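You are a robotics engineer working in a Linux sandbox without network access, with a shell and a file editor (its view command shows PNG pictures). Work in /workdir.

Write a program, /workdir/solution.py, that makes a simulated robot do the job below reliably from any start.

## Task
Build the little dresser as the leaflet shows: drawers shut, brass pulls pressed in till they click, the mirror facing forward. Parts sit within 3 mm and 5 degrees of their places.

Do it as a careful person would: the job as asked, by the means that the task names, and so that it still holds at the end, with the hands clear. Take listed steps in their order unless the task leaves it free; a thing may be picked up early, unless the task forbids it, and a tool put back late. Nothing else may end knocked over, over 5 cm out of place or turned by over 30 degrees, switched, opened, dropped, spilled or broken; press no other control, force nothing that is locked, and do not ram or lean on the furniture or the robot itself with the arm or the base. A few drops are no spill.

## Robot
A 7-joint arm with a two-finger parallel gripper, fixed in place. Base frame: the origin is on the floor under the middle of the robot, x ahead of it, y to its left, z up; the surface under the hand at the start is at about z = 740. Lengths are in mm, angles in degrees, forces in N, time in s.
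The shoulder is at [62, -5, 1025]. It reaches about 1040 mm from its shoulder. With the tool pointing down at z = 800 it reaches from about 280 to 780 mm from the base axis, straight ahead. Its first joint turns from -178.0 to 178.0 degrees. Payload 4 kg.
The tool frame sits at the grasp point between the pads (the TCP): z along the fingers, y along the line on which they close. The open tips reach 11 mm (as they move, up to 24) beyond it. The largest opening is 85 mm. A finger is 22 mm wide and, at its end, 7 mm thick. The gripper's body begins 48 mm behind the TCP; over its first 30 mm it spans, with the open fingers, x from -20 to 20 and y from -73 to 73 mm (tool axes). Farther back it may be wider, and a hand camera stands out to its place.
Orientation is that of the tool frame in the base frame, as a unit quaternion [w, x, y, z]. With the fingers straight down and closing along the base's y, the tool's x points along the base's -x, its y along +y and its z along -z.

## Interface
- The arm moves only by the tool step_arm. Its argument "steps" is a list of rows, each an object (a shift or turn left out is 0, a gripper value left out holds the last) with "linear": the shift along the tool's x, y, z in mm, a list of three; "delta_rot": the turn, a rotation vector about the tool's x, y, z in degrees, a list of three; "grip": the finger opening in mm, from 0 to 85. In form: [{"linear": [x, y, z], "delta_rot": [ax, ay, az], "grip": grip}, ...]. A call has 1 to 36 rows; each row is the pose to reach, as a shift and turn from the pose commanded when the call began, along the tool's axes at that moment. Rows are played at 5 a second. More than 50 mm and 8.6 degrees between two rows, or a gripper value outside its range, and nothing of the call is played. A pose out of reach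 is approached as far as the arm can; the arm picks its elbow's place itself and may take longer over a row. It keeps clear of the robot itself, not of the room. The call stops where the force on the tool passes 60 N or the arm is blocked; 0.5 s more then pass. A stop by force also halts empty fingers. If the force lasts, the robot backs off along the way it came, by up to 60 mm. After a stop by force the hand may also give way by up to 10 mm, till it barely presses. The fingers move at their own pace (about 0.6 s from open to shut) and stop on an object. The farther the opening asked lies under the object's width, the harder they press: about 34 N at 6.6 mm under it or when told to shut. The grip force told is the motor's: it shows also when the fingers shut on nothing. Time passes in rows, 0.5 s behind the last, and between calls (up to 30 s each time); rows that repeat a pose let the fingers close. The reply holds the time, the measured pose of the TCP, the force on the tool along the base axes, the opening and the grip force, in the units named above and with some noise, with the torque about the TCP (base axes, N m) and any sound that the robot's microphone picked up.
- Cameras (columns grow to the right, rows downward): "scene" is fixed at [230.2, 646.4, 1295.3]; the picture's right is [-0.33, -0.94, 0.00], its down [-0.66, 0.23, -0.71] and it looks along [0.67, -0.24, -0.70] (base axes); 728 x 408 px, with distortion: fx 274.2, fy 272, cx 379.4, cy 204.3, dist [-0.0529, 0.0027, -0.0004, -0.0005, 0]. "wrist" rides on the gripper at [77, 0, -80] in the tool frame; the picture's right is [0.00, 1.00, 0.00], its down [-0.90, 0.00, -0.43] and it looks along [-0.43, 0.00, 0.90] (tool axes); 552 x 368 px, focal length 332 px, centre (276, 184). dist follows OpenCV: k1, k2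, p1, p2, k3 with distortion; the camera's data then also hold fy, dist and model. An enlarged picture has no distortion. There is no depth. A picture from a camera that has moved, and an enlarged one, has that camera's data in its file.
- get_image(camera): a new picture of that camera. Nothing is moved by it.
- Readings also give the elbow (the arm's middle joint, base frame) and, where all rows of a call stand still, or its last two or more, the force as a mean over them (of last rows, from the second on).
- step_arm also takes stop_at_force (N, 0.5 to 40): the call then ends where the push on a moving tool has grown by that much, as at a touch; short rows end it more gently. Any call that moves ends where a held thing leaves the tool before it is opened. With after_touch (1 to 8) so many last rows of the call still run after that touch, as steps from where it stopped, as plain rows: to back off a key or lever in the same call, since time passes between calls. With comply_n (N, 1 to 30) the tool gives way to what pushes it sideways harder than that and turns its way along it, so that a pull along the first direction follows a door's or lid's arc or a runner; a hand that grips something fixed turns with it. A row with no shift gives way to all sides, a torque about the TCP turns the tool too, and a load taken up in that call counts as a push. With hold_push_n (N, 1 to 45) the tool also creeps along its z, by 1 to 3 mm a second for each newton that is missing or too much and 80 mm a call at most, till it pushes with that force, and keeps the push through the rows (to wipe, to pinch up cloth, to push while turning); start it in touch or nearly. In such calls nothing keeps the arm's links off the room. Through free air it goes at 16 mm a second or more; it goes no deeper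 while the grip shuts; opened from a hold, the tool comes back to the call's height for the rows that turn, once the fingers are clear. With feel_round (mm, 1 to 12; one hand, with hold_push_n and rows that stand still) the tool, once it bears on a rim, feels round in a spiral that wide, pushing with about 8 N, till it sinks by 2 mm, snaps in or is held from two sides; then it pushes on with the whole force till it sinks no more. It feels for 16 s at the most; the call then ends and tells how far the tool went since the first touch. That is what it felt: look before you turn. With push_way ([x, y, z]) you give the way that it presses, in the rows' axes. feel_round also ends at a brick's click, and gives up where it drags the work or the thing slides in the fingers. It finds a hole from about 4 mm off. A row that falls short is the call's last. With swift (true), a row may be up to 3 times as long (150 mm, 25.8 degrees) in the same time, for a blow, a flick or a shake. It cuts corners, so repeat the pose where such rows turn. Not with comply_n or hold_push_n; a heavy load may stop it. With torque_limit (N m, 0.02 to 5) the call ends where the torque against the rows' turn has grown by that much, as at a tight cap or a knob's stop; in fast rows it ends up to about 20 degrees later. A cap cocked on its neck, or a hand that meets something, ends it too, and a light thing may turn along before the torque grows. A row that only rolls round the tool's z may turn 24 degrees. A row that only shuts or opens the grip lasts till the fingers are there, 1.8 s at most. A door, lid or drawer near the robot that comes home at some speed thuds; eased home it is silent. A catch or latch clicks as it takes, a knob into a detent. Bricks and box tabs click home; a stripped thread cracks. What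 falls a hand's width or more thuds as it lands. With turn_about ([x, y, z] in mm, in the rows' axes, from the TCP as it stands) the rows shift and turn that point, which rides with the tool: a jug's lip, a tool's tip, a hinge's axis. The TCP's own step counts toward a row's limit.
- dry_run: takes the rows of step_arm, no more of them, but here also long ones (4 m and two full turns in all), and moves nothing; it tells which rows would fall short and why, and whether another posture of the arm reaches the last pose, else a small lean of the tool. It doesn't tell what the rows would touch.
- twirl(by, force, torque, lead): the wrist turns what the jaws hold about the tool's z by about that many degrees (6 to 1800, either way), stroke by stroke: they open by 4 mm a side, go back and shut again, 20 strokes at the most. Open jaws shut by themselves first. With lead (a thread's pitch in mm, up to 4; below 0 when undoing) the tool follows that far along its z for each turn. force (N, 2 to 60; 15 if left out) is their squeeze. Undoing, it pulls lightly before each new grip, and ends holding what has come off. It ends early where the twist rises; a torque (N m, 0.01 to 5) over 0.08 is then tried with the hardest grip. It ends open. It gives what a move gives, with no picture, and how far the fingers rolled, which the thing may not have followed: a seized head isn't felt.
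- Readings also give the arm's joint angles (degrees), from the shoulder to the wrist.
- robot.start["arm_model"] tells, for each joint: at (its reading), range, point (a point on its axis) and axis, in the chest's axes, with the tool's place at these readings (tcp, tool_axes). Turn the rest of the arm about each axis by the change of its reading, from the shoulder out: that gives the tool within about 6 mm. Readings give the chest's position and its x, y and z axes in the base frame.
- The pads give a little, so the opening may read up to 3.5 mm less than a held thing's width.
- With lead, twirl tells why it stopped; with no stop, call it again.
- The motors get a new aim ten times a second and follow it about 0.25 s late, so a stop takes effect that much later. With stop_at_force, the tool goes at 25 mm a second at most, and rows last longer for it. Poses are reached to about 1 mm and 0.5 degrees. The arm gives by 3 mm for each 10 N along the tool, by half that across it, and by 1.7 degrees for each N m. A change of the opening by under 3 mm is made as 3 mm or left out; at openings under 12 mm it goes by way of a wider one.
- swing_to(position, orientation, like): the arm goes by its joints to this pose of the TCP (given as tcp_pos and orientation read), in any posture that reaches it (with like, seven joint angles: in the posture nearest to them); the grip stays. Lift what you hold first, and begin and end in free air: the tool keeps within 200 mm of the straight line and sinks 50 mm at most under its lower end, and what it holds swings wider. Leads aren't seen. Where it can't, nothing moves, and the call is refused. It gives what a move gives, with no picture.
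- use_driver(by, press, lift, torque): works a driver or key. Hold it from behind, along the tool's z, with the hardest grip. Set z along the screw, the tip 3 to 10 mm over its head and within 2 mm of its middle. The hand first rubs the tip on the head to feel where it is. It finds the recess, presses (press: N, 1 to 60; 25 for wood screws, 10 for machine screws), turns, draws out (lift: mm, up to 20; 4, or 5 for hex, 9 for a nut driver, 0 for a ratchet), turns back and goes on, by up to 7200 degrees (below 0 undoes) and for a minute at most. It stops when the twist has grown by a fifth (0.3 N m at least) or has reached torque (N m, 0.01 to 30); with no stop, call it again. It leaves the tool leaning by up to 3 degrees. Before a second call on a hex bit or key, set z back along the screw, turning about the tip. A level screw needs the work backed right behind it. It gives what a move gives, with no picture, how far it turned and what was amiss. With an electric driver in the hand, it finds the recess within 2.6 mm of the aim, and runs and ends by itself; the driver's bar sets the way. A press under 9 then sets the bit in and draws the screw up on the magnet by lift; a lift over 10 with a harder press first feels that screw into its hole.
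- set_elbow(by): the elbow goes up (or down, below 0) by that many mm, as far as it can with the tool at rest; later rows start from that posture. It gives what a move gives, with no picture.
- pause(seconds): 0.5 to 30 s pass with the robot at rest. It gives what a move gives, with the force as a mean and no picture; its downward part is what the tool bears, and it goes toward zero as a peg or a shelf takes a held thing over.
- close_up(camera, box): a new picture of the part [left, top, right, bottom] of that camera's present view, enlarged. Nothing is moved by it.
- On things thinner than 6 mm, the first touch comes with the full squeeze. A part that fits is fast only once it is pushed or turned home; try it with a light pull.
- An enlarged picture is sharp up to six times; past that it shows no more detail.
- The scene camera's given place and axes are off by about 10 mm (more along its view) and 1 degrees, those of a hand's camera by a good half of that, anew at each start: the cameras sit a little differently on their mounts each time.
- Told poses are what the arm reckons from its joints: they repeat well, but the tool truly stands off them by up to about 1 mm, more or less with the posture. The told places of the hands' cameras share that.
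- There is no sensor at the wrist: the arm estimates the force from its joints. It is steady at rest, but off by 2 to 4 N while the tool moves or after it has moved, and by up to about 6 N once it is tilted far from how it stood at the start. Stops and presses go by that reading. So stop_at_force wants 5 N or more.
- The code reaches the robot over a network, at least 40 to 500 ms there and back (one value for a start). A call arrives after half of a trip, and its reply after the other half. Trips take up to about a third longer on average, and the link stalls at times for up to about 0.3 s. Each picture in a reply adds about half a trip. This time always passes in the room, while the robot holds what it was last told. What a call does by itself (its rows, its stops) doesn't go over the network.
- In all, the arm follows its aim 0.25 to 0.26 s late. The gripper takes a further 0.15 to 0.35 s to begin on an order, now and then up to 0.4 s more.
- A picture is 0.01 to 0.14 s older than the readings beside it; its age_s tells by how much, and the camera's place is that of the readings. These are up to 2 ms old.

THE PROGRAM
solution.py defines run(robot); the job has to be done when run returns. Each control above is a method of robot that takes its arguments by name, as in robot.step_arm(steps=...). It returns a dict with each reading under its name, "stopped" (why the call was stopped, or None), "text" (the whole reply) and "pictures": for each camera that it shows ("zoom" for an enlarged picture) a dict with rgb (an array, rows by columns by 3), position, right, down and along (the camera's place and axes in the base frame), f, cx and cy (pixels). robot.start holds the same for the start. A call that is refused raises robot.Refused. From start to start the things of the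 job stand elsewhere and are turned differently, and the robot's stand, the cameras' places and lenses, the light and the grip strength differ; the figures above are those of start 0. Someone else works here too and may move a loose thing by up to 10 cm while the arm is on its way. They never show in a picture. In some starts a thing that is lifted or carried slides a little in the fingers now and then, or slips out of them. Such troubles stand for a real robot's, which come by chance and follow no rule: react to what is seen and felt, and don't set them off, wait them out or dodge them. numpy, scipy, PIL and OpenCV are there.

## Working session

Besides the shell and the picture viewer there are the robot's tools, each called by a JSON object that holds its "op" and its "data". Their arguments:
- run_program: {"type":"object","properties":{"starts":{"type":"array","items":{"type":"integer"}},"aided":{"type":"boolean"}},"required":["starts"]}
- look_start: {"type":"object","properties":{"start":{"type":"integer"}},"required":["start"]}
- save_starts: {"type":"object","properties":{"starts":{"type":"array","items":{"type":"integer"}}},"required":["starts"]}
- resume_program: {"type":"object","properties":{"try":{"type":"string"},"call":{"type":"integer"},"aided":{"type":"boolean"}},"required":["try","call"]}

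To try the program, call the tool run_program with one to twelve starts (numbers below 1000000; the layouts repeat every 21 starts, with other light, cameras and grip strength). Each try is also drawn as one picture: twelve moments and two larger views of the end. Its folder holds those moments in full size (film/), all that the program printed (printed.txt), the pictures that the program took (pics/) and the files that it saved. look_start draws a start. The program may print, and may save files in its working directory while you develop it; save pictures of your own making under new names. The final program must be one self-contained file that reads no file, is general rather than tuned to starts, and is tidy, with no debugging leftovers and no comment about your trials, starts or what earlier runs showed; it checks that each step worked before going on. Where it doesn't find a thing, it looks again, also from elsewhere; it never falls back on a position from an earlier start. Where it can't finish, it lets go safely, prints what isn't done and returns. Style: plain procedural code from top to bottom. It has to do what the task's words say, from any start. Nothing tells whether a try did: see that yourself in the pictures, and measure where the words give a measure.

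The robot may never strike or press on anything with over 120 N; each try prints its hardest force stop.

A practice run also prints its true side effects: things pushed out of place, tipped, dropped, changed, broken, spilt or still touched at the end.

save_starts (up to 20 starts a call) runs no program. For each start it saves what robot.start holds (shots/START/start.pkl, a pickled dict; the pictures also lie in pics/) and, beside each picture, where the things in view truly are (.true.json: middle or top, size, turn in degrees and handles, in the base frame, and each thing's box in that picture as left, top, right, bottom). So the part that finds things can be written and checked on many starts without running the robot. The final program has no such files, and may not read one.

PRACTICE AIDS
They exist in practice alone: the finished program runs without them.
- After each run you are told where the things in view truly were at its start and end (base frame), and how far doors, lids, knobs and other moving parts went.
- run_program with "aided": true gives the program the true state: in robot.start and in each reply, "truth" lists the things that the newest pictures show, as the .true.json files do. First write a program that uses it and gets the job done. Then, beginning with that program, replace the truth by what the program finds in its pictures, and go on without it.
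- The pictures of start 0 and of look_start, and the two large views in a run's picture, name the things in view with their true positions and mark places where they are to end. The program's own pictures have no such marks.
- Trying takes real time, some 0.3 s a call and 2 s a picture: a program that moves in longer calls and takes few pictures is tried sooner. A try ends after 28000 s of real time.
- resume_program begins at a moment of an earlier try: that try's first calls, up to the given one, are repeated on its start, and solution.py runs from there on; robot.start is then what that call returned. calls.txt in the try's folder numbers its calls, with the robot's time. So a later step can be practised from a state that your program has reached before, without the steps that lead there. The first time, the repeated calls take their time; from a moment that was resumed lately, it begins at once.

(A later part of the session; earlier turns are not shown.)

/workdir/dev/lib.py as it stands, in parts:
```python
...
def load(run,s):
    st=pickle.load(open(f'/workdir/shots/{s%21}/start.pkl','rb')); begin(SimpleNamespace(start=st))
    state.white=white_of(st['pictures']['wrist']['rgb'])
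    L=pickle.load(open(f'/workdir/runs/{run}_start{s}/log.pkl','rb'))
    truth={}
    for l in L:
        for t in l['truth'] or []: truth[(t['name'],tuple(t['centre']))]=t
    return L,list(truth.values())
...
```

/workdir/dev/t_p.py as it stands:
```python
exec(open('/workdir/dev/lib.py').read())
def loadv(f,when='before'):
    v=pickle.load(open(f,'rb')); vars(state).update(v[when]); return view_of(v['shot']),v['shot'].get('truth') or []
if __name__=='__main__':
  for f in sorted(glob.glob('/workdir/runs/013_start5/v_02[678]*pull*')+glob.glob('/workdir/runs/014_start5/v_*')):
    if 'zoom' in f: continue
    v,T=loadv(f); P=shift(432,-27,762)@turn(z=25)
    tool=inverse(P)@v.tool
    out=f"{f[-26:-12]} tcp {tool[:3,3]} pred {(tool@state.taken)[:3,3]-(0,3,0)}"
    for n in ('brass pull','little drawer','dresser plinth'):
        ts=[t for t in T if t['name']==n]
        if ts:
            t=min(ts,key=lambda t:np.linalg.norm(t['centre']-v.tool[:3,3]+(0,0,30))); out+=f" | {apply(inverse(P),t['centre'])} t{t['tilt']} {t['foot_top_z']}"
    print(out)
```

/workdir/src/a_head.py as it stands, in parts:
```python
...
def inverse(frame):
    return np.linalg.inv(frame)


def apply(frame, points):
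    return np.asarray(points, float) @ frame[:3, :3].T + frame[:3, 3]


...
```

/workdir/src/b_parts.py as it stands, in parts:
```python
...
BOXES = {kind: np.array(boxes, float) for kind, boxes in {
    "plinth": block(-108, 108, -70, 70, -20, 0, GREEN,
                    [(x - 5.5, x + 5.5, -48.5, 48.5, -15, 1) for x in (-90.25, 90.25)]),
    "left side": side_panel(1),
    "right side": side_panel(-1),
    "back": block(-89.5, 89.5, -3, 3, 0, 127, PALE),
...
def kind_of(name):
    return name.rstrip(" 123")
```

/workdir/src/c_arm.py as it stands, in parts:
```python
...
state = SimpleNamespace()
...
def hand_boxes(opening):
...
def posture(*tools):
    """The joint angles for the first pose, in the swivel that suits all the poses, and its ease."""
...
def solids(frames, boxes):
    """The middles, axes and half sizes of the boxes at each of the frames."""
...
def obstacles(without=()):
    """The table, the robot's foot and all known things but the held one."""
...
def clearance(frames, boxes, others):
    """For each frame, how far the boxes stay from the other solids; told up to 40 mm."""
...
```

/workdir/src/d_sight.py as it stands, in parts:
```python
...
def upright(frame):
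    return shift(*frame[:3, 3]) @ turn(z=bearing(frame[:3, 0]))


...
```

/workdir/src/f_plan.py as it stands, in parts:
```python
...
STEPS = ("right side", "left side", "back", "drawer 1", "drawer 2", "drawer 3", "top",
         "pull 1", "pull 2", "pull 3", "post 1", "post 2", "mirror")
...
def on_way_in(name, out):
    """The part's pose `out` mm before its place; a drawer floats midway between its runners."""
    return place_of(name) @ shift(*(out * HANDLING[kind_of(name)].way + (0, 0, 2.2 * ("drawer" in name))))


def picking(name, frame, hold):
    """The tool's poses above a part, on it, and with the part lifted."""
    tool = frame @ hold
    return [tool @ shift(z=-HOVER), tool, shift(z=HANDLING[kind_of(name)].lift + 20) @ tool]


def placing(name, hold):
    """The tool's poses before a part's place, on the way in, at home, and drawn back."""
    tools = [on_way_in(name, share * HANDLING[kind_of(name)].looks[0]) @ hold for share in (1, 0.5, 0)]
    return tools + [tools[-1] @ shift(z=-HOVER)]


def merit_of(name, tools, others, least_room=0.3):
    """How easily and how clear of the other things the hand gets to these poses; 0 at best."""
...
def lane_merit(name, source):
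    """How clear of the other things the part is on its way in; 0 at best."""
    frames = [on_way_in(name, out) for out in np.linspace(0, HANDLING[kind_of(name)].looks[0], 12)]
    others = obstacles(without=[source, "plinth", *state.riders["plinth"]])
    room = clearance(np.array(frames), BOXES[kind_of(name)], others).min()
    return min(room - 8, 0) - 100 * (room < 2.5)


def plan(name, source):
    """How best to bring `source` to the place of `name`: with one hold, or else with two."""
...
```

View /workdir/runs/019_start27/film.png

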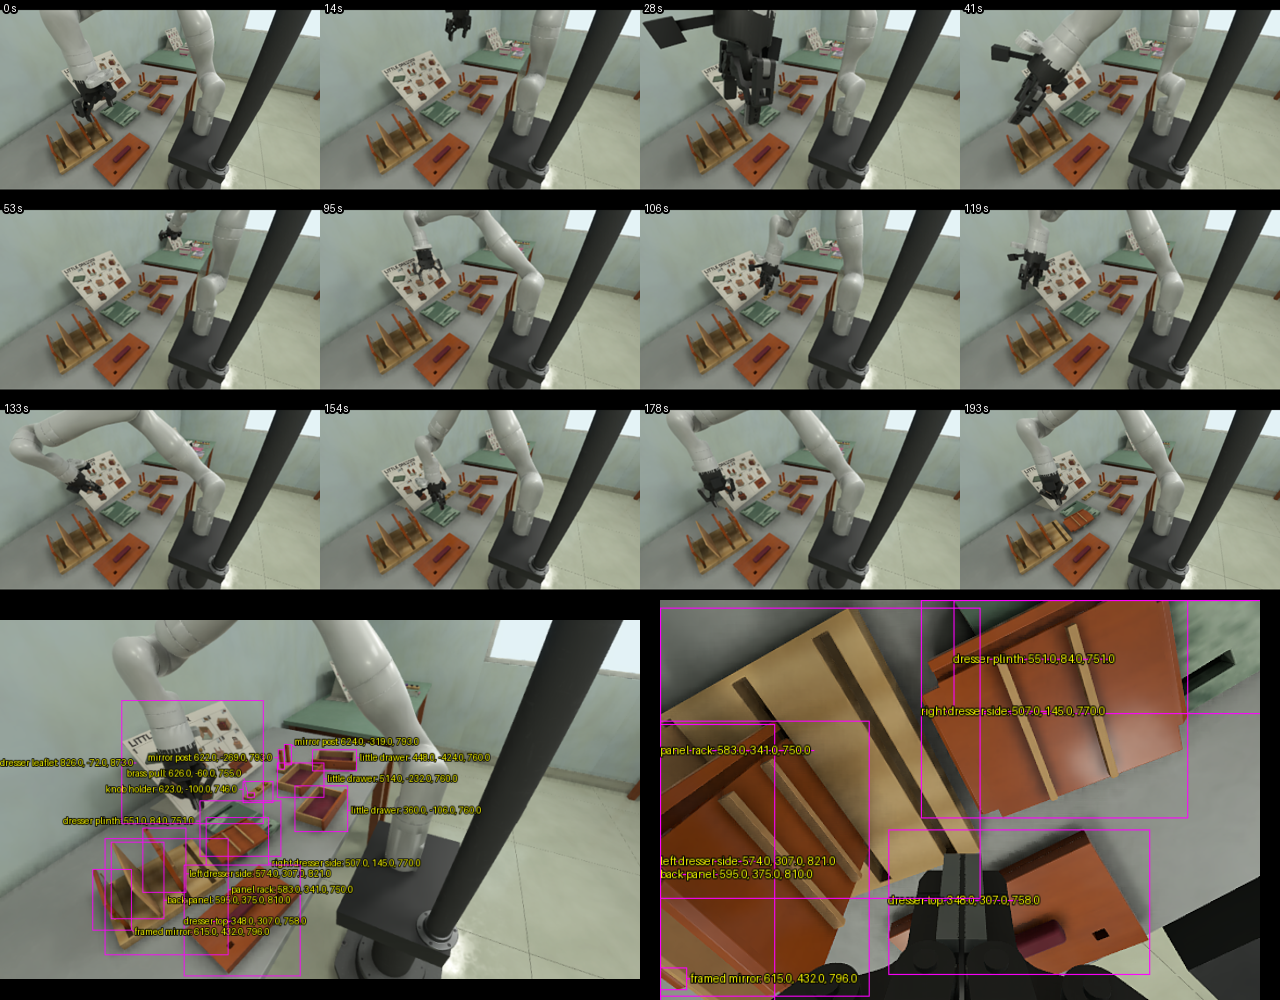

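```bash
cd /workdir && cat > dev/tr.sh <<'E'
#!/bin/bash
# tr.sh run step-regex [n lines]
sed -n "/== $2/,\$p" /workdir/runs/$1/trace.txt | grep -v -E "^  File|^    [a-z~^]|Traceback|^ +[~^]+$|^ #[0-9]+ (take|squeeze|let_go|change_hold)|^$" | head -${3:-30} | cut -c1-140 | sed 's/stopped in row/row/'
E
chmod +x dev/tr.sh; for s in 2 28 52; do echo "--- $s"; dev/tr.sh 019_start$s back 22; done; echo; grep -h t_held runs/019*/trace.txt | awk '{for(i=1;i<=NF;i++) if($i=="t_held"){split($(i+1),a,"/"); if(a[1]<0.8|| $(i+2)^2>4|| $(i+4)^2>2.5) print}}' | head -20
```

```text
--- 2
== back from call 123, real 757 s
 v127 rack refine 0.78/814 0.1 0.4 -0.6 -0.1 -0.1 0.0 e -0.9 -0.4 -0.5 -0.3
 v128 back _stock 0.98/398 -0.4 -0.1 -0.0 -3.5 -0.0 -0.0 e -0.9 -0.1 -1.3 -0.3 tilt 4
 v138 back t_held 0.87/292 1.0 -0.3 0.1 -0.1 -0.3 0.2 e 0.8 -0.9 15.2 0.2
 v138 plinth resser 0.91/713 -0.0 -0.0 0.1 -0.0 -0.1 0.1 e 0.2 -1.0 0.3 0.5
 v138 left side resser 0.91/202 0.0 0.1 -0.0 0.0 0.0 0.1 e 0.4 -1.3 0.0 -0.4
 v138 right side resser 0.91/352 0.1 -0.2 0.0 0.0 -0.1 0.0 e 0.6 -0.7 0.5 -0.4
 #139 put_in [ 3.4  0.7 21.6] at [368.0, 467.4, 1015.2] F [ 0  1 -1] w 6.0  
 v141 back t_held 0.88/295 1.1 -0.3 -0.0 -0.1 0.1 0.3 e 0.2 -1.1 14.8 0.1
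 v141 plinth resser 0.92/711 -0.4 -0.0 -0.2 0.0 0.0 -0.0 e -0.2 -1.0 0.1 0.5
 v141 left side resser 0.89/261 0.1 0.0 0.0 0.0 -0.0 0.0 e 0.1 -1.3 -0.2 -0.3
 v141 right side resser 0.93/293 -0.0 0.0 0.0 -0.0 0.0 -0.0 e 0.2 -0.6 0.2 -0.4
 #142 put_in [0.9 0.1 1.8] at [368.8, 468.1, 1013.7] F [ 0  1 -1] w 6.0  
 #143 put_in [ 8.6  0.2 48.6] at [369.1, 468.5, 963.6] F [-2  0 -1] w 6.0  
 #144 put_in [ 8.6  0.2 48.6] at [368.9, 468.4, 914.8] F [ 0 -1 -1] w 6.0  
!#145 put_in [ 6.   0.1 33.8] at [369.0, 468.2, 897.2] F [-2 -1  0] w 6.0 row 17: touch 
 #146 put_in [-17.6  -0.4 -96.6] at [368.8, 468.4, 995.3] F [ 0  0 -2] w 6.0  
 #147 put_in [ -3.2  -0.1 -17.6] at [368.8, 468.5, 1013.3] F [ 0  0 -2] w 6.0  
 #149 put_in [-0.2 -1.6  0.1] at [367.5, 468.8, 1013.2] F [ 2 -1 -1] w 6.0  
 #150 put_in [ 8.6  0.2 48.6] at [367.8, 468.7, 963.8] F [-1  0 -1] w 6.0  
 #151 put_in [ 8.6  0.2 48.6] at [367.4, 468.6, 914.5] F [ 0 -2  0] w 6.0  
!#152 put_in [ 6.   0.1 33.8] at [367.8, 468.6, 897.3] F [ 0  0 -1] w 6.0 row 17: touch 
--- 28
== back from call 121, real 761 s
 v125 rack refine 0.80/770 0.2 0.1 0.4 -0.0 -0.1 -0.1 e 0.4 -0.3 0.4 -0.3
 v126 back _stock 0.99/396 -0.4 -0.0 -0.1 -3.6 -0.0 0.1 e -0.6 -0.7 -0.4 -0.2 tilt 4
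 v136 back t_held 0.98/224 0.2 0.0 0.0 0.1 -0.4 0.0 e -0.0 -0.6 -0.4 0.2
 v136 plinth resser 0.88/969 -0.0 0.5 -0.0 -0.1 -0.1 0.1 e 0.4 0.2 1.9 0.3
 v136 left side resser 0.90/432 -0.2 0.1 -0.0 0.0 0.1 0.0 e 0.1 0.2 1.1 0.3
 v136 right side resser 0.95/192 0.1 -0.2 -0.0 0.0 0.0 -0.0 e 0.0 -0.2 1.7 0.3
 #137 put_in [ 0.5  1.1 22.1] at [543.0, 131.9, 1015.7] F [ 0  0 -1] w 5.9  
 v139 back t_held 0.95/204 0.1 -0.1 0.2 0.1 -0.3 0.1 e -0.7 -0.0 -0.6 0.1
 v139 plinth resser 0.88/910 -0.5 -0.1 -0.1 -0.1 -0.0 -0.0 e -0.0 0.0 1.8 0.3
 v139 left side resser 0.87/412 0.0 0.1 -0.0 0.0 -0.1 -0.1 e -0.5 0.2 0.9 0.2
 v139 right side resser 0.93/54 0.0 0.1 -0.0 -0.0 0.0 0.0 e -0.5 -0.2 1.7 0.3
 #140 put_in [0.4 0.5 2.2] at [544.0, 130.7, 1013.7] F [ 0  0 -2] w 5.9  
!#141 put_in [-0.  -0.1 49.3] at [544.4, 131.2, 965.2] F [4 1 1] w 5.9  
!#142 put_in [-0.  -0.1 49.3] at [543.8, 131.3, 915.8] F [4 1 1] w 5.9  
!#143 put_in [-0.  -0.  34.4] at [546.0, 131.0, 897.7] F [5 0 0] w 5.9 row 17: touch 
!#144 put_in [ -5.4  -0.  -98. ] at [542.8, 131.6, 995.2] F [ 1  1 -4] w 5.9  
 #145 put_in [ -0.5  -0.1 -17.8] at [542.1, 131.6, 1013.2] F [ 2  0 -3] w 5.9  
 #147 put_in [ 1.3 -1.3 -1. ] at [543.8, 133.0, 1014.4] F [ 2  0 -3] w 5.9  
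 #148 put_in [-0.  -0.1 49.3] at [543.6, 133.2, 964.8] F [ 0  2 -2] w 5.9  
 #149 put_in [-0.  -0.1 49.3] at [543.5, 134.0, 916.4] F [1 2 3] w 5.9  
!#150 put_in [-0.  -0.  34.4] at [545.4, 133.6, 904.7] F [3 1 0] w 5.9 row 13: touch 
--- 52
== back from call 125, real 787 s
 v131 rack refine 0.76/797 0.2 -0.5 0.2 0.2 -0.0 0.0 e -0.6 0.4 0.2 -0.5
 v132 back _stock 0.96/398 0.1 -0.1 -0.1 -3.6 0.0 -0.0 e 0.4 0.4 -0.5 -0.5 tilt 4
 v141 back t_held 0.97/124 0.4 0.1 0.1 0.1 -0.1 -0.0 e -0.3 0.9 -0.7 -0.3
 v141 plinth resser 0.87/732 -0.2 0.7 -0.4 -0.2 0.1 -0.0 e 0.3 0.9 0.9 -0.5
 v141 left side resser 0.90/345 0.1 0.0 -0.0 -0.0 -0.1 -0.2 e -0.3 1.1 0.3 -0.6
 v141 right side resser 0.89/61 0.1 0.2 -0.0 -0.0 -0.1 -0.0 e -0.1 0.3 0.8 -0.5
 #142 put_in [-0.6  0.8 22.7] at [226.0, 430.5, 1014.8] F [ 0  1 -1] w 6.0  
 v144 back t_held 0.92/122 0.9 -0.1 0.1 0.1 -0.1 0.3 e -0.8 0.4 -0.7 -0.6
 v144 plinth resser 0.94/735 -0.0 -0.1 -0.1 -0.0 -0.0 0.1 e 0.2 0.8 0.9 -0.4
 v144 left side resser 0.94/424 0.0 0.1 -0.0 0.0 -0.0 -0.0 e -0.3 1.0 0.2 -0.6
 v144 right side resser 0.91/44 0.0 -0.1 0.0 0.0 -0.0 0.1 e -0.2 0.3 0.7 -0.4
 #145 put_in [-0.4  0.7  2.1] at [225.4, 431.7, 1012.9] F [ 1  2 -1] w 6.0  
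 #146 put_in [-0.3 -0.1 49.3] at [223.6, 430.8, 964.3] F [-2 -2  3] w 6.0  
 #147 put_in [-0.3 -0.1 49.3] at [224.9, 430.7, 914.5] F [-3 -2  3] w 6.0  
!#148 put_in [-0.2 -0.  34.4] at [225.4, 432.3, 899.5] F [-3 -2  2] w 6.0 row 16: touch 
 #149 put_in [ -4.4  -0.2 -98.4] at [226.9, 433.1, 997.0] F [ 0  1 -1] w 6.0  
 #150 put_in [  0.   -0.1 -14.9] at [226.6, 433.1, 1011.8] F [ 0  0 -1] w 6.0  
 #152 put_in [ 1.6 -2.2 -1.2] at [227.4, 430.2, 1013.1] F [ 1  0 -1] w 6.0  
 #153 put_in [-0.3 -0.1 49.3] at [227.1, 430.5, 963.6] F [ 1  0 -1] w 6.0  
 #154 put_in [-0.3 -0.1 49.3] at [226.8, 430.2, 914.7] F [0 1 2] w 6.0  
!#155 put_in [-0.2 -0.  34.4] at [225.7, 430.2, 902.6] F [-2  0  1] w 6.0 row 13: touch 

 v254 top t_held 0.50/268 0.3 -1.0 2.0 0.6 -0.8 0.1 e 0.3 2.6 4.0 -0.3
 v257 top t_held 0.51/267 0.2 -1.0 2.2 0.6 -0.6 0.1 e -0.2 3.0 4.0 -0.3
 v134 back t_held 0.99/210 -3.4 -0.1 0.1 0.0 -0.3 0.0 e -0.1 0.1 -0.2 -0.4
 v137 back t_held 0.94/209 -3.4 -0.1 0.1 0.0 -0.2 0.0 e 0.4 0.5 -0.2 -0.4
 v254 top t_held 0.77/265 -0.4 0.3 0.1 -0.4 0.0 0.0 e 0.2 0.7 -0.2 -0.3
 v257 top t_held 0.76/265 -0.4 0.4 0.1 -0.4 0.1 -0.0 e -0.0 0.4 -0.4 0.4
 v252 top t_held 0.78/268 0.0 0.3 0.0 -0.2 -0.0 0.1 e -0.4 0.9 -0.2 -0.0 tilt 1
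 v169 drawer 1 t_held 0.74/354 -2.5 -0.5 0.1 -0.1 -0.5 -0.0 e 6.7 0.0 5.9 -0.4 tilt 89
```

```bash
cd /workdir && cat > dev/t1.py <<'E'
exec(open('/workdir/dev/t_p.py').read().split("if __name__")[0])
for run in ('019_start28','019_start52','019_start2'):
  for f in sorted(glob.glob(f'runs/{run}/v_*back_put_in*')):
    v,T=loadv(f); P=upright(state.poses['plinth'])
    print(f[-22:-4],(inverse(P)@v.tool)[:3,3],[(t['name'][:4],apply(inverse(P),t['centre']).round(0).tolist(),t['tilt']) for t in T if 'back' in t['name'] or 'side' in t['name']])
E
python3 dev/t1.py; grep touch runs/019_start28/trace.txt | cut -c1-90; ls runs/019_start28/o_*back*
```

```text
v_0135_back_put_in [-29.59  52.96 274.93] [('left', [-87.0, 4.0, 59.0], 0), ('righ', [87.0, 5.0, 59.0], 0), ('back', [0.0, 54.0, 219.0], 0)]
v_0138_back_put_in [-30.09  53.28 252.97] [('left', [-87.0, 4.0, 59.0], 0), ('righ', [87.0, 4.0, 59.0], 0), ('back', [0.0, 53.0, 197.0], 0)]
v_0146_back_put_in [-28.74  53.67 249.95] [('left', [-87.0, 4.0, 59.0], 0), ('righ', [87.0, 4.0, 59.0], 0), ('back', [15.0, 54.0, 231.0], 47)]
v_0153_back_put_in [-28.95  51.59 250.51] [('left', [-87.0, 4.0, 59.0], 0), ('righ', [87.0, 4.0, 59.0], 0), ('back', [14.0, 52.0, 231.0], 46)]
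v_0160_back_put_in [-25.91  53.7  249.5 ] [('left', [-87.0, 5.0, 59.0], 0), ('righ', [87.0, 4.0, 59.0], 0), ('back', [17.0, 55.0, 230.0], 46)]
v_0167_back_put_in [-23.91  52.29 250.35] [('left', [-87.0, 4.0, 59.0], 0), ('righ', [87.0, 4.0, 59.0], 0), ('back', [19.0, 53.0, 230.0], 46)]
v_0174_back_put_in [-25.7   51.18 249.93] [('left', [-87.0, 4.0, 59.0], 0), ('righ', [87.0, 4.0, 59.0], 0), ('back', [17.0, 52.0, 230.0], 45)]
v_0181_back_put_in [-23.4   53.97 248.93] [('left', [-87.0, 5.0, 59.0], 0), ('righ', [87.0, 4.0, 59.0], 0), ('back', [19.0, 55.0, 229.0], 45)]
v_0188_back_put_in [-27.78  52.92 249.72] [('left', [-87.0, 5.0, 59.0], 0), ('righ', [87.0, 4.0, 59.0], 0), ('back', [15.0, 53.0, 230.0], 45)]
v_0140_back_put_in [-30.55  53.31 275.22] [('left', [-87.0, 4.0, 60.0], 0), ('righ', [86.0, 4.0, 60.0], 0), ('back', [-1.0, 53.0, 220.0], 0)]
v_0143_back_put_in [-29.89  52.8  252.97] [('left', [-87.0, 3.0, 60.0], 0), ('righ', [87.0, 4.0, 60.0], 0), ('back', [-0.0, 52.0, 197.0], 0)]
v_0151_back_put_in [-27.74  54.4  249.79] [('left', [-87.0, 3.0, 60.0], 0), ('righ', [87.0, 4.0, 60.0], 0), ('back', [14.0, 55.0, 225.0], 41)]
v_0158_back_put_in [-27.2   52.59 249.96] [('left', [-87.0, 3.0, 60.0], 0), ('righ', [87.0, 4.0, 60.0], 0), ('back', [15.0, 53.0, 230.0], 46)]
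v_0165_back_put_in [-27.3   55.03 250.54] [('left', [-87.0, 3.0, 60.0], 0), ('righ', [87.0, 4.0, 60.0], 0), ('back', [15.0, 55.0, 231.0], 46)]
v_0172_back_put_in [-24.92  52.34 250.41] [('left', [-87.0, 3.0, 60.0], 0), ('righ', [87.0, 4.0, 60.0], 0), ('back', [18.0, 53.0, 230.0], 45)]
v_0179_back_put_in [-29.06  53.56 250.41] [('left', [-87.0, 3.0, 60.0], 0), ('righ', [87.0, 4.0, 60.0], 0), ('back', [14.0, 54.0, 229.0], 45)]
v_0186_back_put_in [-25.65  55.11 250.27] [('left', [-87.0, 3.0, 60.0], 0), ('righ', [87.0, 4.0, 60.0], 0), ('back', [16.0, 55.0, 229.0], 45)]
v_0193_back_put_in [-28.77  54.99 250.24] [('left', [-87.0, 3.0, 60.0], 0), ('righ', [87.0, 4.0, 60.0], 0), ('back', [14.0, 55.0, 230.0], 46)]
v_0137_back_put_in [-39.36  53.64 276.13] [('left', [-87.0, 5.0, 61.0], 0), ('righ', [86.0, 5.0, 61.0], 0), ('back', [-1.0, 54.0, 204.0], 0)]
v_0140_back_put_in [-38.57  54.3  253.83] [('left', [-87.0, 5.0, 61.0], 0), ('righ', [86.0, 4.0, 61.0], 0), ('back', [-1.0, 55.0, 182.0], 0)]
v_0148_back_put_in [-38.96  54.54 252.14] [('left', [-87.0, 4.0, 62.0], 0), ('righ', [87.0, 4.0, 62.0], 0), ('back', [-2.0, 55.0, 180.0], 0)]
v_0155_back_put_in [-39.18  52.63 252.4 ] [('left', [-87.0, 4.0, 62.0], 0), ('righ', [87.0, 4.0, 61.0], 0), ('back', [-2.0, 53.0, 181.0], 0)]
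v_0162_back_put_in [-38.45  55.96 252.57] [('left', [-87.0, 5.0, 61.0], 0), ('righ', [87.0, 4.0, 62.0], 0), ('back', [-1.0, 55.0, 181.0], 1)]
v_0169_back_put_in [-37.73  53.82 251.37] [('left', [-86.0, 4.0, 61.0], 0), ('righ', [87.0, 4.0, 61.0], 0), ('back', [1.0, 54.0, 180.0], 0)]
v_0176_back_put_in [-40.01  54.01 251.67] [('left', [-88.0, 5.0, 62.0], 1), ('righ', [87.0, 4.0, 61.0], 0), ('back', [-3.0, 55.0, 179.0], 0)]
v_0183_back_put_in [-37.2   54.64 252.22] [('left', [-87.0, 5.0, 61.0], 0), ('righ', [87.0, 4.0, 61.0], 0), ('back', [1.0, 55.0, 180.0], 0)]
v_0190_back_put_in [-39.26  55.18 251.43] [('left', [-87.0, 4.0, 62.0], 1), ('righ', [87.0, 4.0, 62.0], 0), ('back', [-2.0, 55.0, 179.0], 1)]
!#143 put_in [-0.  -0.  34.4] at [546.0, 131.0, 897.7] F [5 0 0] w 5.9 stopped in row 17: 
!#150 put_in [-0.  -0.  34.4] at [545.4, 133.6, 904.7] F [3 1 0] w 5.9 stopped in row 13: 
!#157 put_in [-0.  -0.  34.4] at [546.7, 129.3, 904.9] F [4 1 2] w 5.9 stopped in row 13: 
!#164 put_in [-0.  -0.  34.4] at [545.9, 131.2, 899.9] F [5 0 1] w 5.9 stopped in row 15: 
!#171 put_in [-0.  -0.  34.4] at [547.2, 131.0, 895.4] F [4 1 0] w 5.9 stopped in row 19: 
!#178 put_in [-0.  -0.  34.4] at [545.2, 129.9, 904.7] F [ 5 -1  2] w 5.9 stopped in row 1
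!#185 put_in [-0.  -0.  34.4] at [546.3, 130.2, 901.1] F [4 1 2] w 5.9 stopped in row 14: 
runs/019_start28/o_0125_back_sight_stock.jpg
runs/019_start28/o_0126_back_zoom_on.jpg
runs/019_start28/o_0135_back_put_in.jpg
runs/019_start28/o_0136_back_zoom_on.jpg
runs/019_start28/o_0138_back_put_in.jpg
runs/019_start28/o_0139_back_zoom_on.jpg
runs/019_start28/o_0146_back_put_in.jpg
runs/019_start28/o_0153_back_put_in.jpg
runs/019_start28/o_0160_back_put_in.jpg
runs/019_start28/o_0167_back_put_in.jpg
runs/019_start28/o_0174_back_put_in.jpg
runs/019_start28/o_0181_back_put_in.jpg
runs/019_start28/o_0188_back_put_in.jpg
```

```bash
cd /workdir && dev/tr.sh 019_start55 "drawer 1" 12; dev/tr.sh 019_start1 "top" 9; dev/tr.sh 019_start30 "pull 1" 30;  cat > dev/t1.py <<'E'
exec(open('/workdir/dev/t_p.py').read().split("if __name__")[0])
def lds(run,step):
    name,c,snap=pickle.load(open(f'/workdir/runs/{run}/s_{step}.pkl','rb')); vars(state).update(snap); return name
for run,step in (('019_start3','drawer1'),('019_start29','drawer1'),('019_start53','drawer1'),('019_start30','pull2')):
    name=lds(run,step); print(run,name)
    for src in [p for p in STEPS[STEPS.index(name):] if kind_of(p)==kind_of(name)]:
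        p=plan(name,src); tools=placing(name,p.spin@p.hold)
        print('  ',src,round(p.merit,1),'lane',lane_merit(name,src),'ease',posture(*tools)[1],clearance(np.array(tools),hand_boxes(25),obstacles([src])),'pick',merit_of(name,picking(name,upright(state.poses[src]),p.first),obstacles([src])))
    if 'drawer' in name:
        fr=np.array([on_way_in(name,o) for o in np.linspace(0,110,12)])
        for n in state.poses:
            if n!='plinth' and n not in state.riders['plinth']:
                c=clearance(fr,BOXES['drawer'],solids(state.poses[n],BOXES[kind_of(n)])).min()
                if c<15: print('     near',n,round(c,1))
E
python3 dev/t1.py
```

```text
== drawer 1 from call 148, real 831 s
 v153 plinth resser 0.86/624 -0.4 -0.5 0.0 0.1 0.3 -0.0 e -1.0 0.1 -0.1 -0.6
 v153 left side resser 0.88/80 0.0 0.2 -0.0 -0.0 -0.2 0.0 e -1.1 -0.3 -0.3 0.1
 v153 right side resser 0.94/392 -0.5 0.2 0.1 -0.0 0.3 -0.0 e -0.5 0.1 -0.9 -0.6
 v158 drawer 1 refine 0.73/362 -0.6 -0.1 -0.2 -0.2 -0.1 -0.0 e -0.7 -0.5 -0.3 0.0
!#166 put_in swing_to at [552.5, 342.1, 799.4] F [ 6 -6  1] w 8.8  
!#167 put_in pause at [552.6, 342.1, 799.4] F [ 6 -5  1] w 8.8  
 v169 drawer 1 t_held 0.74/354 -2.5 -0.5 0.1 -0.1 -0.5 -0.0 e 6.7 0.0 5.9 -0.4 tilt 89
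!#170 put_in [0.4 8.6 0.3] at [548.5, 344.0, 800.6] F [10 -7  2] w 8.8  
!#171 put_in [ 0.  49.1 -0.1] at [537.2, 351.8, 800.2] F [ 1  1 -1] w 8.8 row 12: touch 
 #172 put_in [-0.5 -9.3  1.1] at [544.6, 346.8, 799.8] F [0 0 0] w 8.8  
 #174 put_in [-1.  -0.5  2. ] at [545.9, 347.2, 797.6] F [ 1  0 -1] w 8.8  
== top from call 233, real 1184 s
 v236 plinth resser 0.90/495 0.4 0.2 0.3 0.1 -0.2 0.0 e 0.3 -0.8 -0.1 -0.5
 v236 left side resser 0.94/62 0.0 -0.2 -0.0 0.0 0.1 0.1 e -0.6 -0.7 -0.2 -0.1
 v236 right side resser 0.88/75 0.0 0.0 0.0 -0.0 0.0 -0.0 e -0.9 -0.1 -0.6 -0.3
 v243 top refine 0.84/239 -0.1 -0.4 -0.3 -0.1 0.1 0.1 e 0.3 0.4 -0.3 0.1
!#248 put_in swing_to at [356.3, 269.9, 1000.2] F [ 3  1 -4] w 22.1  
 v254 top t_held 0.50/268 0.3 -1.0 2.0 0.6 -0.8 0.1 e 0.3 2.6 4.0 -0.3
 #255 put_in [ 0.   2.  11.9] at [497.6, 18.9, 950.2] F [2 0 2] w 22.1  
 v257 top t_held 0.51/267 0.2 -1.0 2.2 0.6 -0.6 0.1 e -0.2 3.0 4.0 -0.3
== pull 1 from call 263, real 1333 s
 v270 pull holder refine 0.83/242 0.1 -0.4 0.4 -0.0 0.1 0.0 e -0.2 -0.3 0.4 -0.2
 v271 pull 1 _stock 0.67/90 0.0 -0.6 -0.0 0.0 -0.0 0.1 e 0.4 -1.2 0.4 -0.0
!#280 change_hold [ 0.  0. 15.] at [486.3, -273.2, 769.7] F [-2  2  6] w 16.1  
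!#281 change_hold [ 0.   0.  -0.7] at [486.4, -273.3, 769.7] F [-2  1  6] w 16.1  
!#284 change_hold [16.8 -0.1  2.6] at [471.0, -264.9, 767.0] F [1 0 5] w 19.5  
!#286 squeeze g0 at [471.6, -263.9, 766.8] F [2 0 6] w 16.1  
 v294 plinth resser 0.71/230 2.5 1.5 0.1 0.0 -0.0 0.3 e -0.3 0.5 0.7 -0.2
 v294 drawer 1 resser 0.96/61 -0.1 -0.1 -0.1 0.0 0.0 -0.0 e 0.4 0.6 0.0 0.8
 #295 put_in [-16.6  -3.1   9.5] at [550.7, -2.2, 800.6] F [0 0 0] w 16.1  
 v296 plinth resser 0.84/298 0.2 -0.3 0.1 0.1 0.1 0.1 e -0.1 0.2 0.8 -0.1
 v296 drawer 1 resser 0.98/101 -0.2 -0.1 0.0 0.1 0.1 -0.2 e 0.5 0.1 0.1 0.7
 #297 put_in [-1.9 -0.2  0.7] at [549.0, -2.0, 801.0] F [0 0 0] w 16.1  
!#298 press_home [-9.7  0.   5.2] at [540.8, -4.4, 801.8] F [5 3 1] w 16.1  {'heard': 'snap'}
 v302 plinth resser 0.73/436 0.3 0.7 -0.4 0.0 -0.0 -0.2 e 0.2 0.9 0.4 -0.3
 v302 drawer 1 resser 0.98/143 0.7 -0.0 0.1 0.1 -0.0 0.1 e 0.5 1.0 -0.1 -0.4
 v302 pull 1 check 0.18/25 -0.7 0.4 0.5 -0.1 0.0 -0.1 e -0.3 1.6 -0.5 -0.4
   placed pull 1 [-1.11  0.11  0.74  0.18 -0.26 -0.15]
== pull 2 from call 302, real 1430 s
<run_path>.Trouble: no way to bring the pull 2 to its place
019_start3 drawer 1
   drawer 1 -127.3 lane -117.37954131296867 ease 21.8 [16.04  0.93  1.65 37.47] pick 0
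   drawer 2 -13.7 lane -5.1768884129059956 ease 21.8 [33.1  22.04  1.65 37.47] pick 0
   drawer 3 -127.3 lane -117.37954131296867 ease 21.8 [16.04  0.93  1.65 37.47] pick 0
     near drawer 2 -9.4
     near drawer 3 2.8
019_start29 drawer 1
   drawer 1 -12.9 lane -4.5479798827959605 ease 21.8 [12.67 12.56  1.73 37.5 ] pick 0
   drawer 2 -18.5 lane -4.5479798827959605 ease 22.6 [12.33 12.22  2.87 18.87] pick -5.102963810532305
   drawer 3 -13.4 lane -4.5479798827959605 ease 23.682535115444313 [12.66 12.55  1.48 37.28] pick 0
     near rack 3.5
019_start53 drawer 1
   drawer 1 -11.1 lane -3.2184925270922875 ease 21.8 [13.74 21.55  1.93 37.69] pick 0
   drawer 2 -11.1 lane -3.2184925270922875 ease 21.8 [13.74 21.55  1.93 37.69] pick 0
   drawer 3 -12.2 lane -3.2184925270922875 ease 13.985007336997677 [13.74 21.85  1.42 37.21] pick 0
     near top 4.8
019_start30 pull 2
   pull 2 -141.5 lane 0 ease 25.0 [31.12 16.12  1.12 23.75] pick -119.60038098097726
   pull 3 -188.5 lane 0 ease 25.0 [31.12 16.12  1.12 23.75] pick -166.65602912939318
```

```bash
cd /workdir && ls && wc -l src/*.py dev/*.py && cat src/a_head.py src/b_parts.py
```

```text
dev
pics
runs
shots
solution.py
src
start0
    71 src/a_head.py
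    86 src/b_parts.py
   268 src/c_arm.py
   394 src/d_sight.py
    98 src/e_round.py
   179 src/f_plan.py
   266 src/g_job.py
    63 dev/base.py
    29 dev/cal0.py
    65 dev/dims.py
    16 dev/e1.py
    13 dev/e2.py
    31 dev/e3.py
    42 dev/e4.py
    40 dev/e5.py
    30 dev/e6.py
    52 dev/e7.py
    38 dev/e8.py
    16 dev/e9.py
    12 dev/ed.py
    11 dev/grid.py
    45 dev/kin.py
    26 dev/lib.py
    14 dev/mk.py
    23 dev/nav.py
    13 dev/overview.py
     5 dev/r1.py
     7 dev/r2.py
    21 dev/rect.py
    14 dev/t1.py
    15 dev/t_arm.py
    15 dev/t_arm2.py
    21 dev/t_cal.py
    20 dev/t_dbg.py
    12 dev/t_kin.py
    14 dev/t_lane.py
     9 dev/t_leaf.py
    14 dev/t_p.py
    13 dev/t_p2.py
    36 dev/t_plan.py
    22 dev/t_see.py
    70 dev/vis.py
   104 dev/wrap.py
    17 dev/x1.py
    16 dev/x2.py
    38 dev/x_survey.py
  2424 total
"""Builds the little dresser from its kit, step by step as the leaflet shows.

Every thing of the kit has a model made of boxes.  The hand camera finds the things by their
colours and measures them by their edges; the same boxes keep the arm's ways clear.
Lengths are in mm, angles in degrees, forces in N.  A pose is a 4x4 matrix.
"""
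from copy import deepcopy
from itertools import product
from types import SimpleNamespace

import cv2
import numpy as np
from scipy.optimize import least_squares
from scipy.spatial.transform import Rotation


class Trouble(Exception):
    """A step could not be done."""


# ---------------------------------------------------------------- poses

def pose(shift=(0, 0, 0), turn=(0, 0, 0)):
    """The pose with this shift and rotation vector."""
    result = np.eye(4)
    result[:3, :3] = cv2.Rodrigues(np.radians(np.asarray(turn, float)))[0]
    result[:3, 3] = shift
    return result


def shift(x=0, y=0, z=0):
    return pose((x, y, z))


def turn(x=0, y=0, z=0):
    return pose(turn=(x, y, z))


def inverse(frame):
    return np.linalg.inv(frame)


def apply(frame, points):
    return np.asarray(points, float) @ frame[:3, :3].T + frame[:3, 3]


def offset(start, end):
    """The shift and rotation vector, in the axes of `start`, that lead from there to `end`."""
    step = inverse(start) @ end
    return np.r_[step[:3, 3], Rotation.from_matrix(step[:3, :3]).as_rotvec(degrees=True)]


def moved(frame, by):
    return frame @ pose(by[:3], by[3:])


def apart(start, end):
    """The distance and the angle between two poses."""
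    by = offset(start, end)
    return np.linalg.norm(by[:3]), np.linalg.norm(by[3:])


def bearing(vector):
    return np.degrees(np.arctan2(vector[1], vector[0]))


def downward(heading=0, lean=0):
    """Fingers down, the camera's side towards `heading`, the tips swung that way by `lean`."""
    return turn(z=heading) @ turn(x=180) @ turn(y=lean)


# ---------------------------------------------------------------- the kit

GREY, GREEN, RED, PALE, PURPLE, BRASS, GLASS = range(7)


def block(x0, x1, y0, y1, z0, z1, colour, holes=()):
    """A box less its holes, as rows of x0, x1, y0, y1, z0, z1 and colour."""
    boxes = [[*sorted((x0, x1)), *sorted((y0, y1)), z0, z1, colour]]
    for hole in holes:
        hole = np.sort(np.reshape(hole, (3, 2))).ravel()
        rest = []
        for box in boxes:
            if any(hole[i] >= box[i + 1] or hole[i + 1] <= box[i] for i in (0, 2, 4)):
                rest.append(box)
                continue
            for i in (4, 2, 0):
                if hole[i] > box[i]:
                    rest.append(box[:i + 1] + [hole[i]] + box[i + 2:])
                    box[i] = hole[i]
                if hole[i + 1] < box[i + 1]:
                    rest.append(box[:i] + [hole[i + 1]] + box[i + 1:])
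                    box[i + 1] = hole[i + 1]
        boxes = rest
    return boxes


def side_panel(inward):
    return (block(-5, 5, -56, 64, 0, 128, RED, [(0, 6 * inward, 50.3, 57.3, -1, 129)])
            + block(-5, 5, -48, 48, -14, 0, RED) + block(-5, 5, -38, 38, 128, 133, RED)
            + block(-3, 3, -36, 36, 133, 135, RED)
            + block(5 * inward, 12 * inward, -53.5, 47, 37, 42, PALE)
            + block(5 * inward, 12 * inward, -53.5, 47, 79, 84, PALE))


# In a part's own frame x runs along the dresser's width, y to its back and z up.
BOXES = {kind: np.array(boxes, float) for kind, boxes in {
    "plinth": block(-108, 108, -70, 70, -20, 0, GREEN,
                    [(x - 5.5, x + 5.5, -48.5, 48.5, -15, 1) for x in (-90.25, 90.25)]),
    "left side": side_panel(1),
    "right side": side_panel(-1),
    "back": block(-89.5, 89.5, -3, 3, 0, 127, PALE),
    "drawer": block(-93.7, 93.7, -9, 0, 0, 40, RED) + block(-78, 78, 0, 97, 0, 4, PURPLE)
    + block(-84, 84, 0, 103, 0, 32.4, PALE, [(-78, 78, -1, 97, -1, 33)]),
    "top": block(-105.8, 105.8, -69, 69, 0, 20, RED,
                 [(x - 6.5, x + 6.5, 30.5, 43.5, 8, 21) for x in (-70, 70)])
    + block(-43, 43, -11, 11, 20, 36, PURPLE),
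    "pull": block(-8, 8, -14, 0, -8, 8, BRASS) + block(-3, 3, 0, 8, -3, 3, BRASS),
    "post": block(-6, 6, -6, 6, 0, 84, RED)
    + block(-6, 6, -7.5, -3.5, 83, 98, RED) + block(-6, 6, 3.5, 7.5, 83, 98, RED),
    "mirror": block(-61, 61, -4, 4, 0, 100, RED, [(-53, 53, -5, -3, 8, 92)])
    + block(-53, 53, -4, -3, 8, 92, GLASS)
    + block(-79, -61, -3, 3, 56, 68, BRASS) + block(61, 79, -3, 3, 56, 68, BRASS),
    "rack": block(-120, 120, -98, 98, 0, 20, PALE,
                  [(x - half, x + half, -93, 93, 6, 21)
                   for x, half in ((96, 5.85), (32, 5.85), (-32, 4), (-96, 5))]),
    "post holder": block(-45, 45, -20, 20, 0, 16, PALE,
                         [(x - 6.9, x + 6.9, -6.9, 6.9, 4, 17) for x in (-25, 25)]),
    "pull holder": block(-60, 60, -18, 18, 0, 12, PALE,
                         [(x - 8.35, x + 8.35, -12, 3.3, 7, 13) for x in (-40, 0, 40)]),
    "leaflet": block(-210, 210, 0, 12, 0, 297, GREY) + block(50, 148, -1, 0, 18, 83, RED)
    + block(-128, -78, -1, 0, 22, 65, RED) + block(-185, -120, -1, 0, 210, 238, GREEN),
}.items()}

# How the things that stand free rest on the table.
RESTING = {"plinth": shift(z=22), "leaflet": shift(z=7) @ turn(x=-30)}

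# Where the parts wait in their stands, and where they go on the plinth.
STOCK = {
    "rack": {"right side": shift(96, -2, 20), "left side": shift(32, -2, 20),
             "back": pose((-32, 0, 6), (0, 0, 90)), "mirror": pose((-96, 0, 6), (0, 0, 90))},
    "post holder": {"post 1": shift(-25, 0, 4), "post 2": shift(25, 0, 4)},
    "pull holder": {"pull 1": shift(-40, 3, 15), "pull 2": shift(0, 3, 15),
                    "pull 3": shift(40, 3, 15)},
}
LEVELS = (0, 42, 84)
PLACES = {"plinth": np.eye(4), "left side": shift(x=-90.25), "right side": shift(x=90.25),
          "back": shift(y=53.8), "top": shift(z=128), "mirror": shift(0, 37, 164),
          "post 1": shift(-70, 37, 136), "post 2": shift(70, 37, 136),
          **{f"drawer {i + 1}": shift(0, -56, z) for i, z in enumerate(LEVELS)},
          **{f"pull {i + 1}": shift(0, -65, z + 20) for i, z in enumerate(LEVELS)}}


def kind_of(name):
    return name.rstrip(" 123")
```

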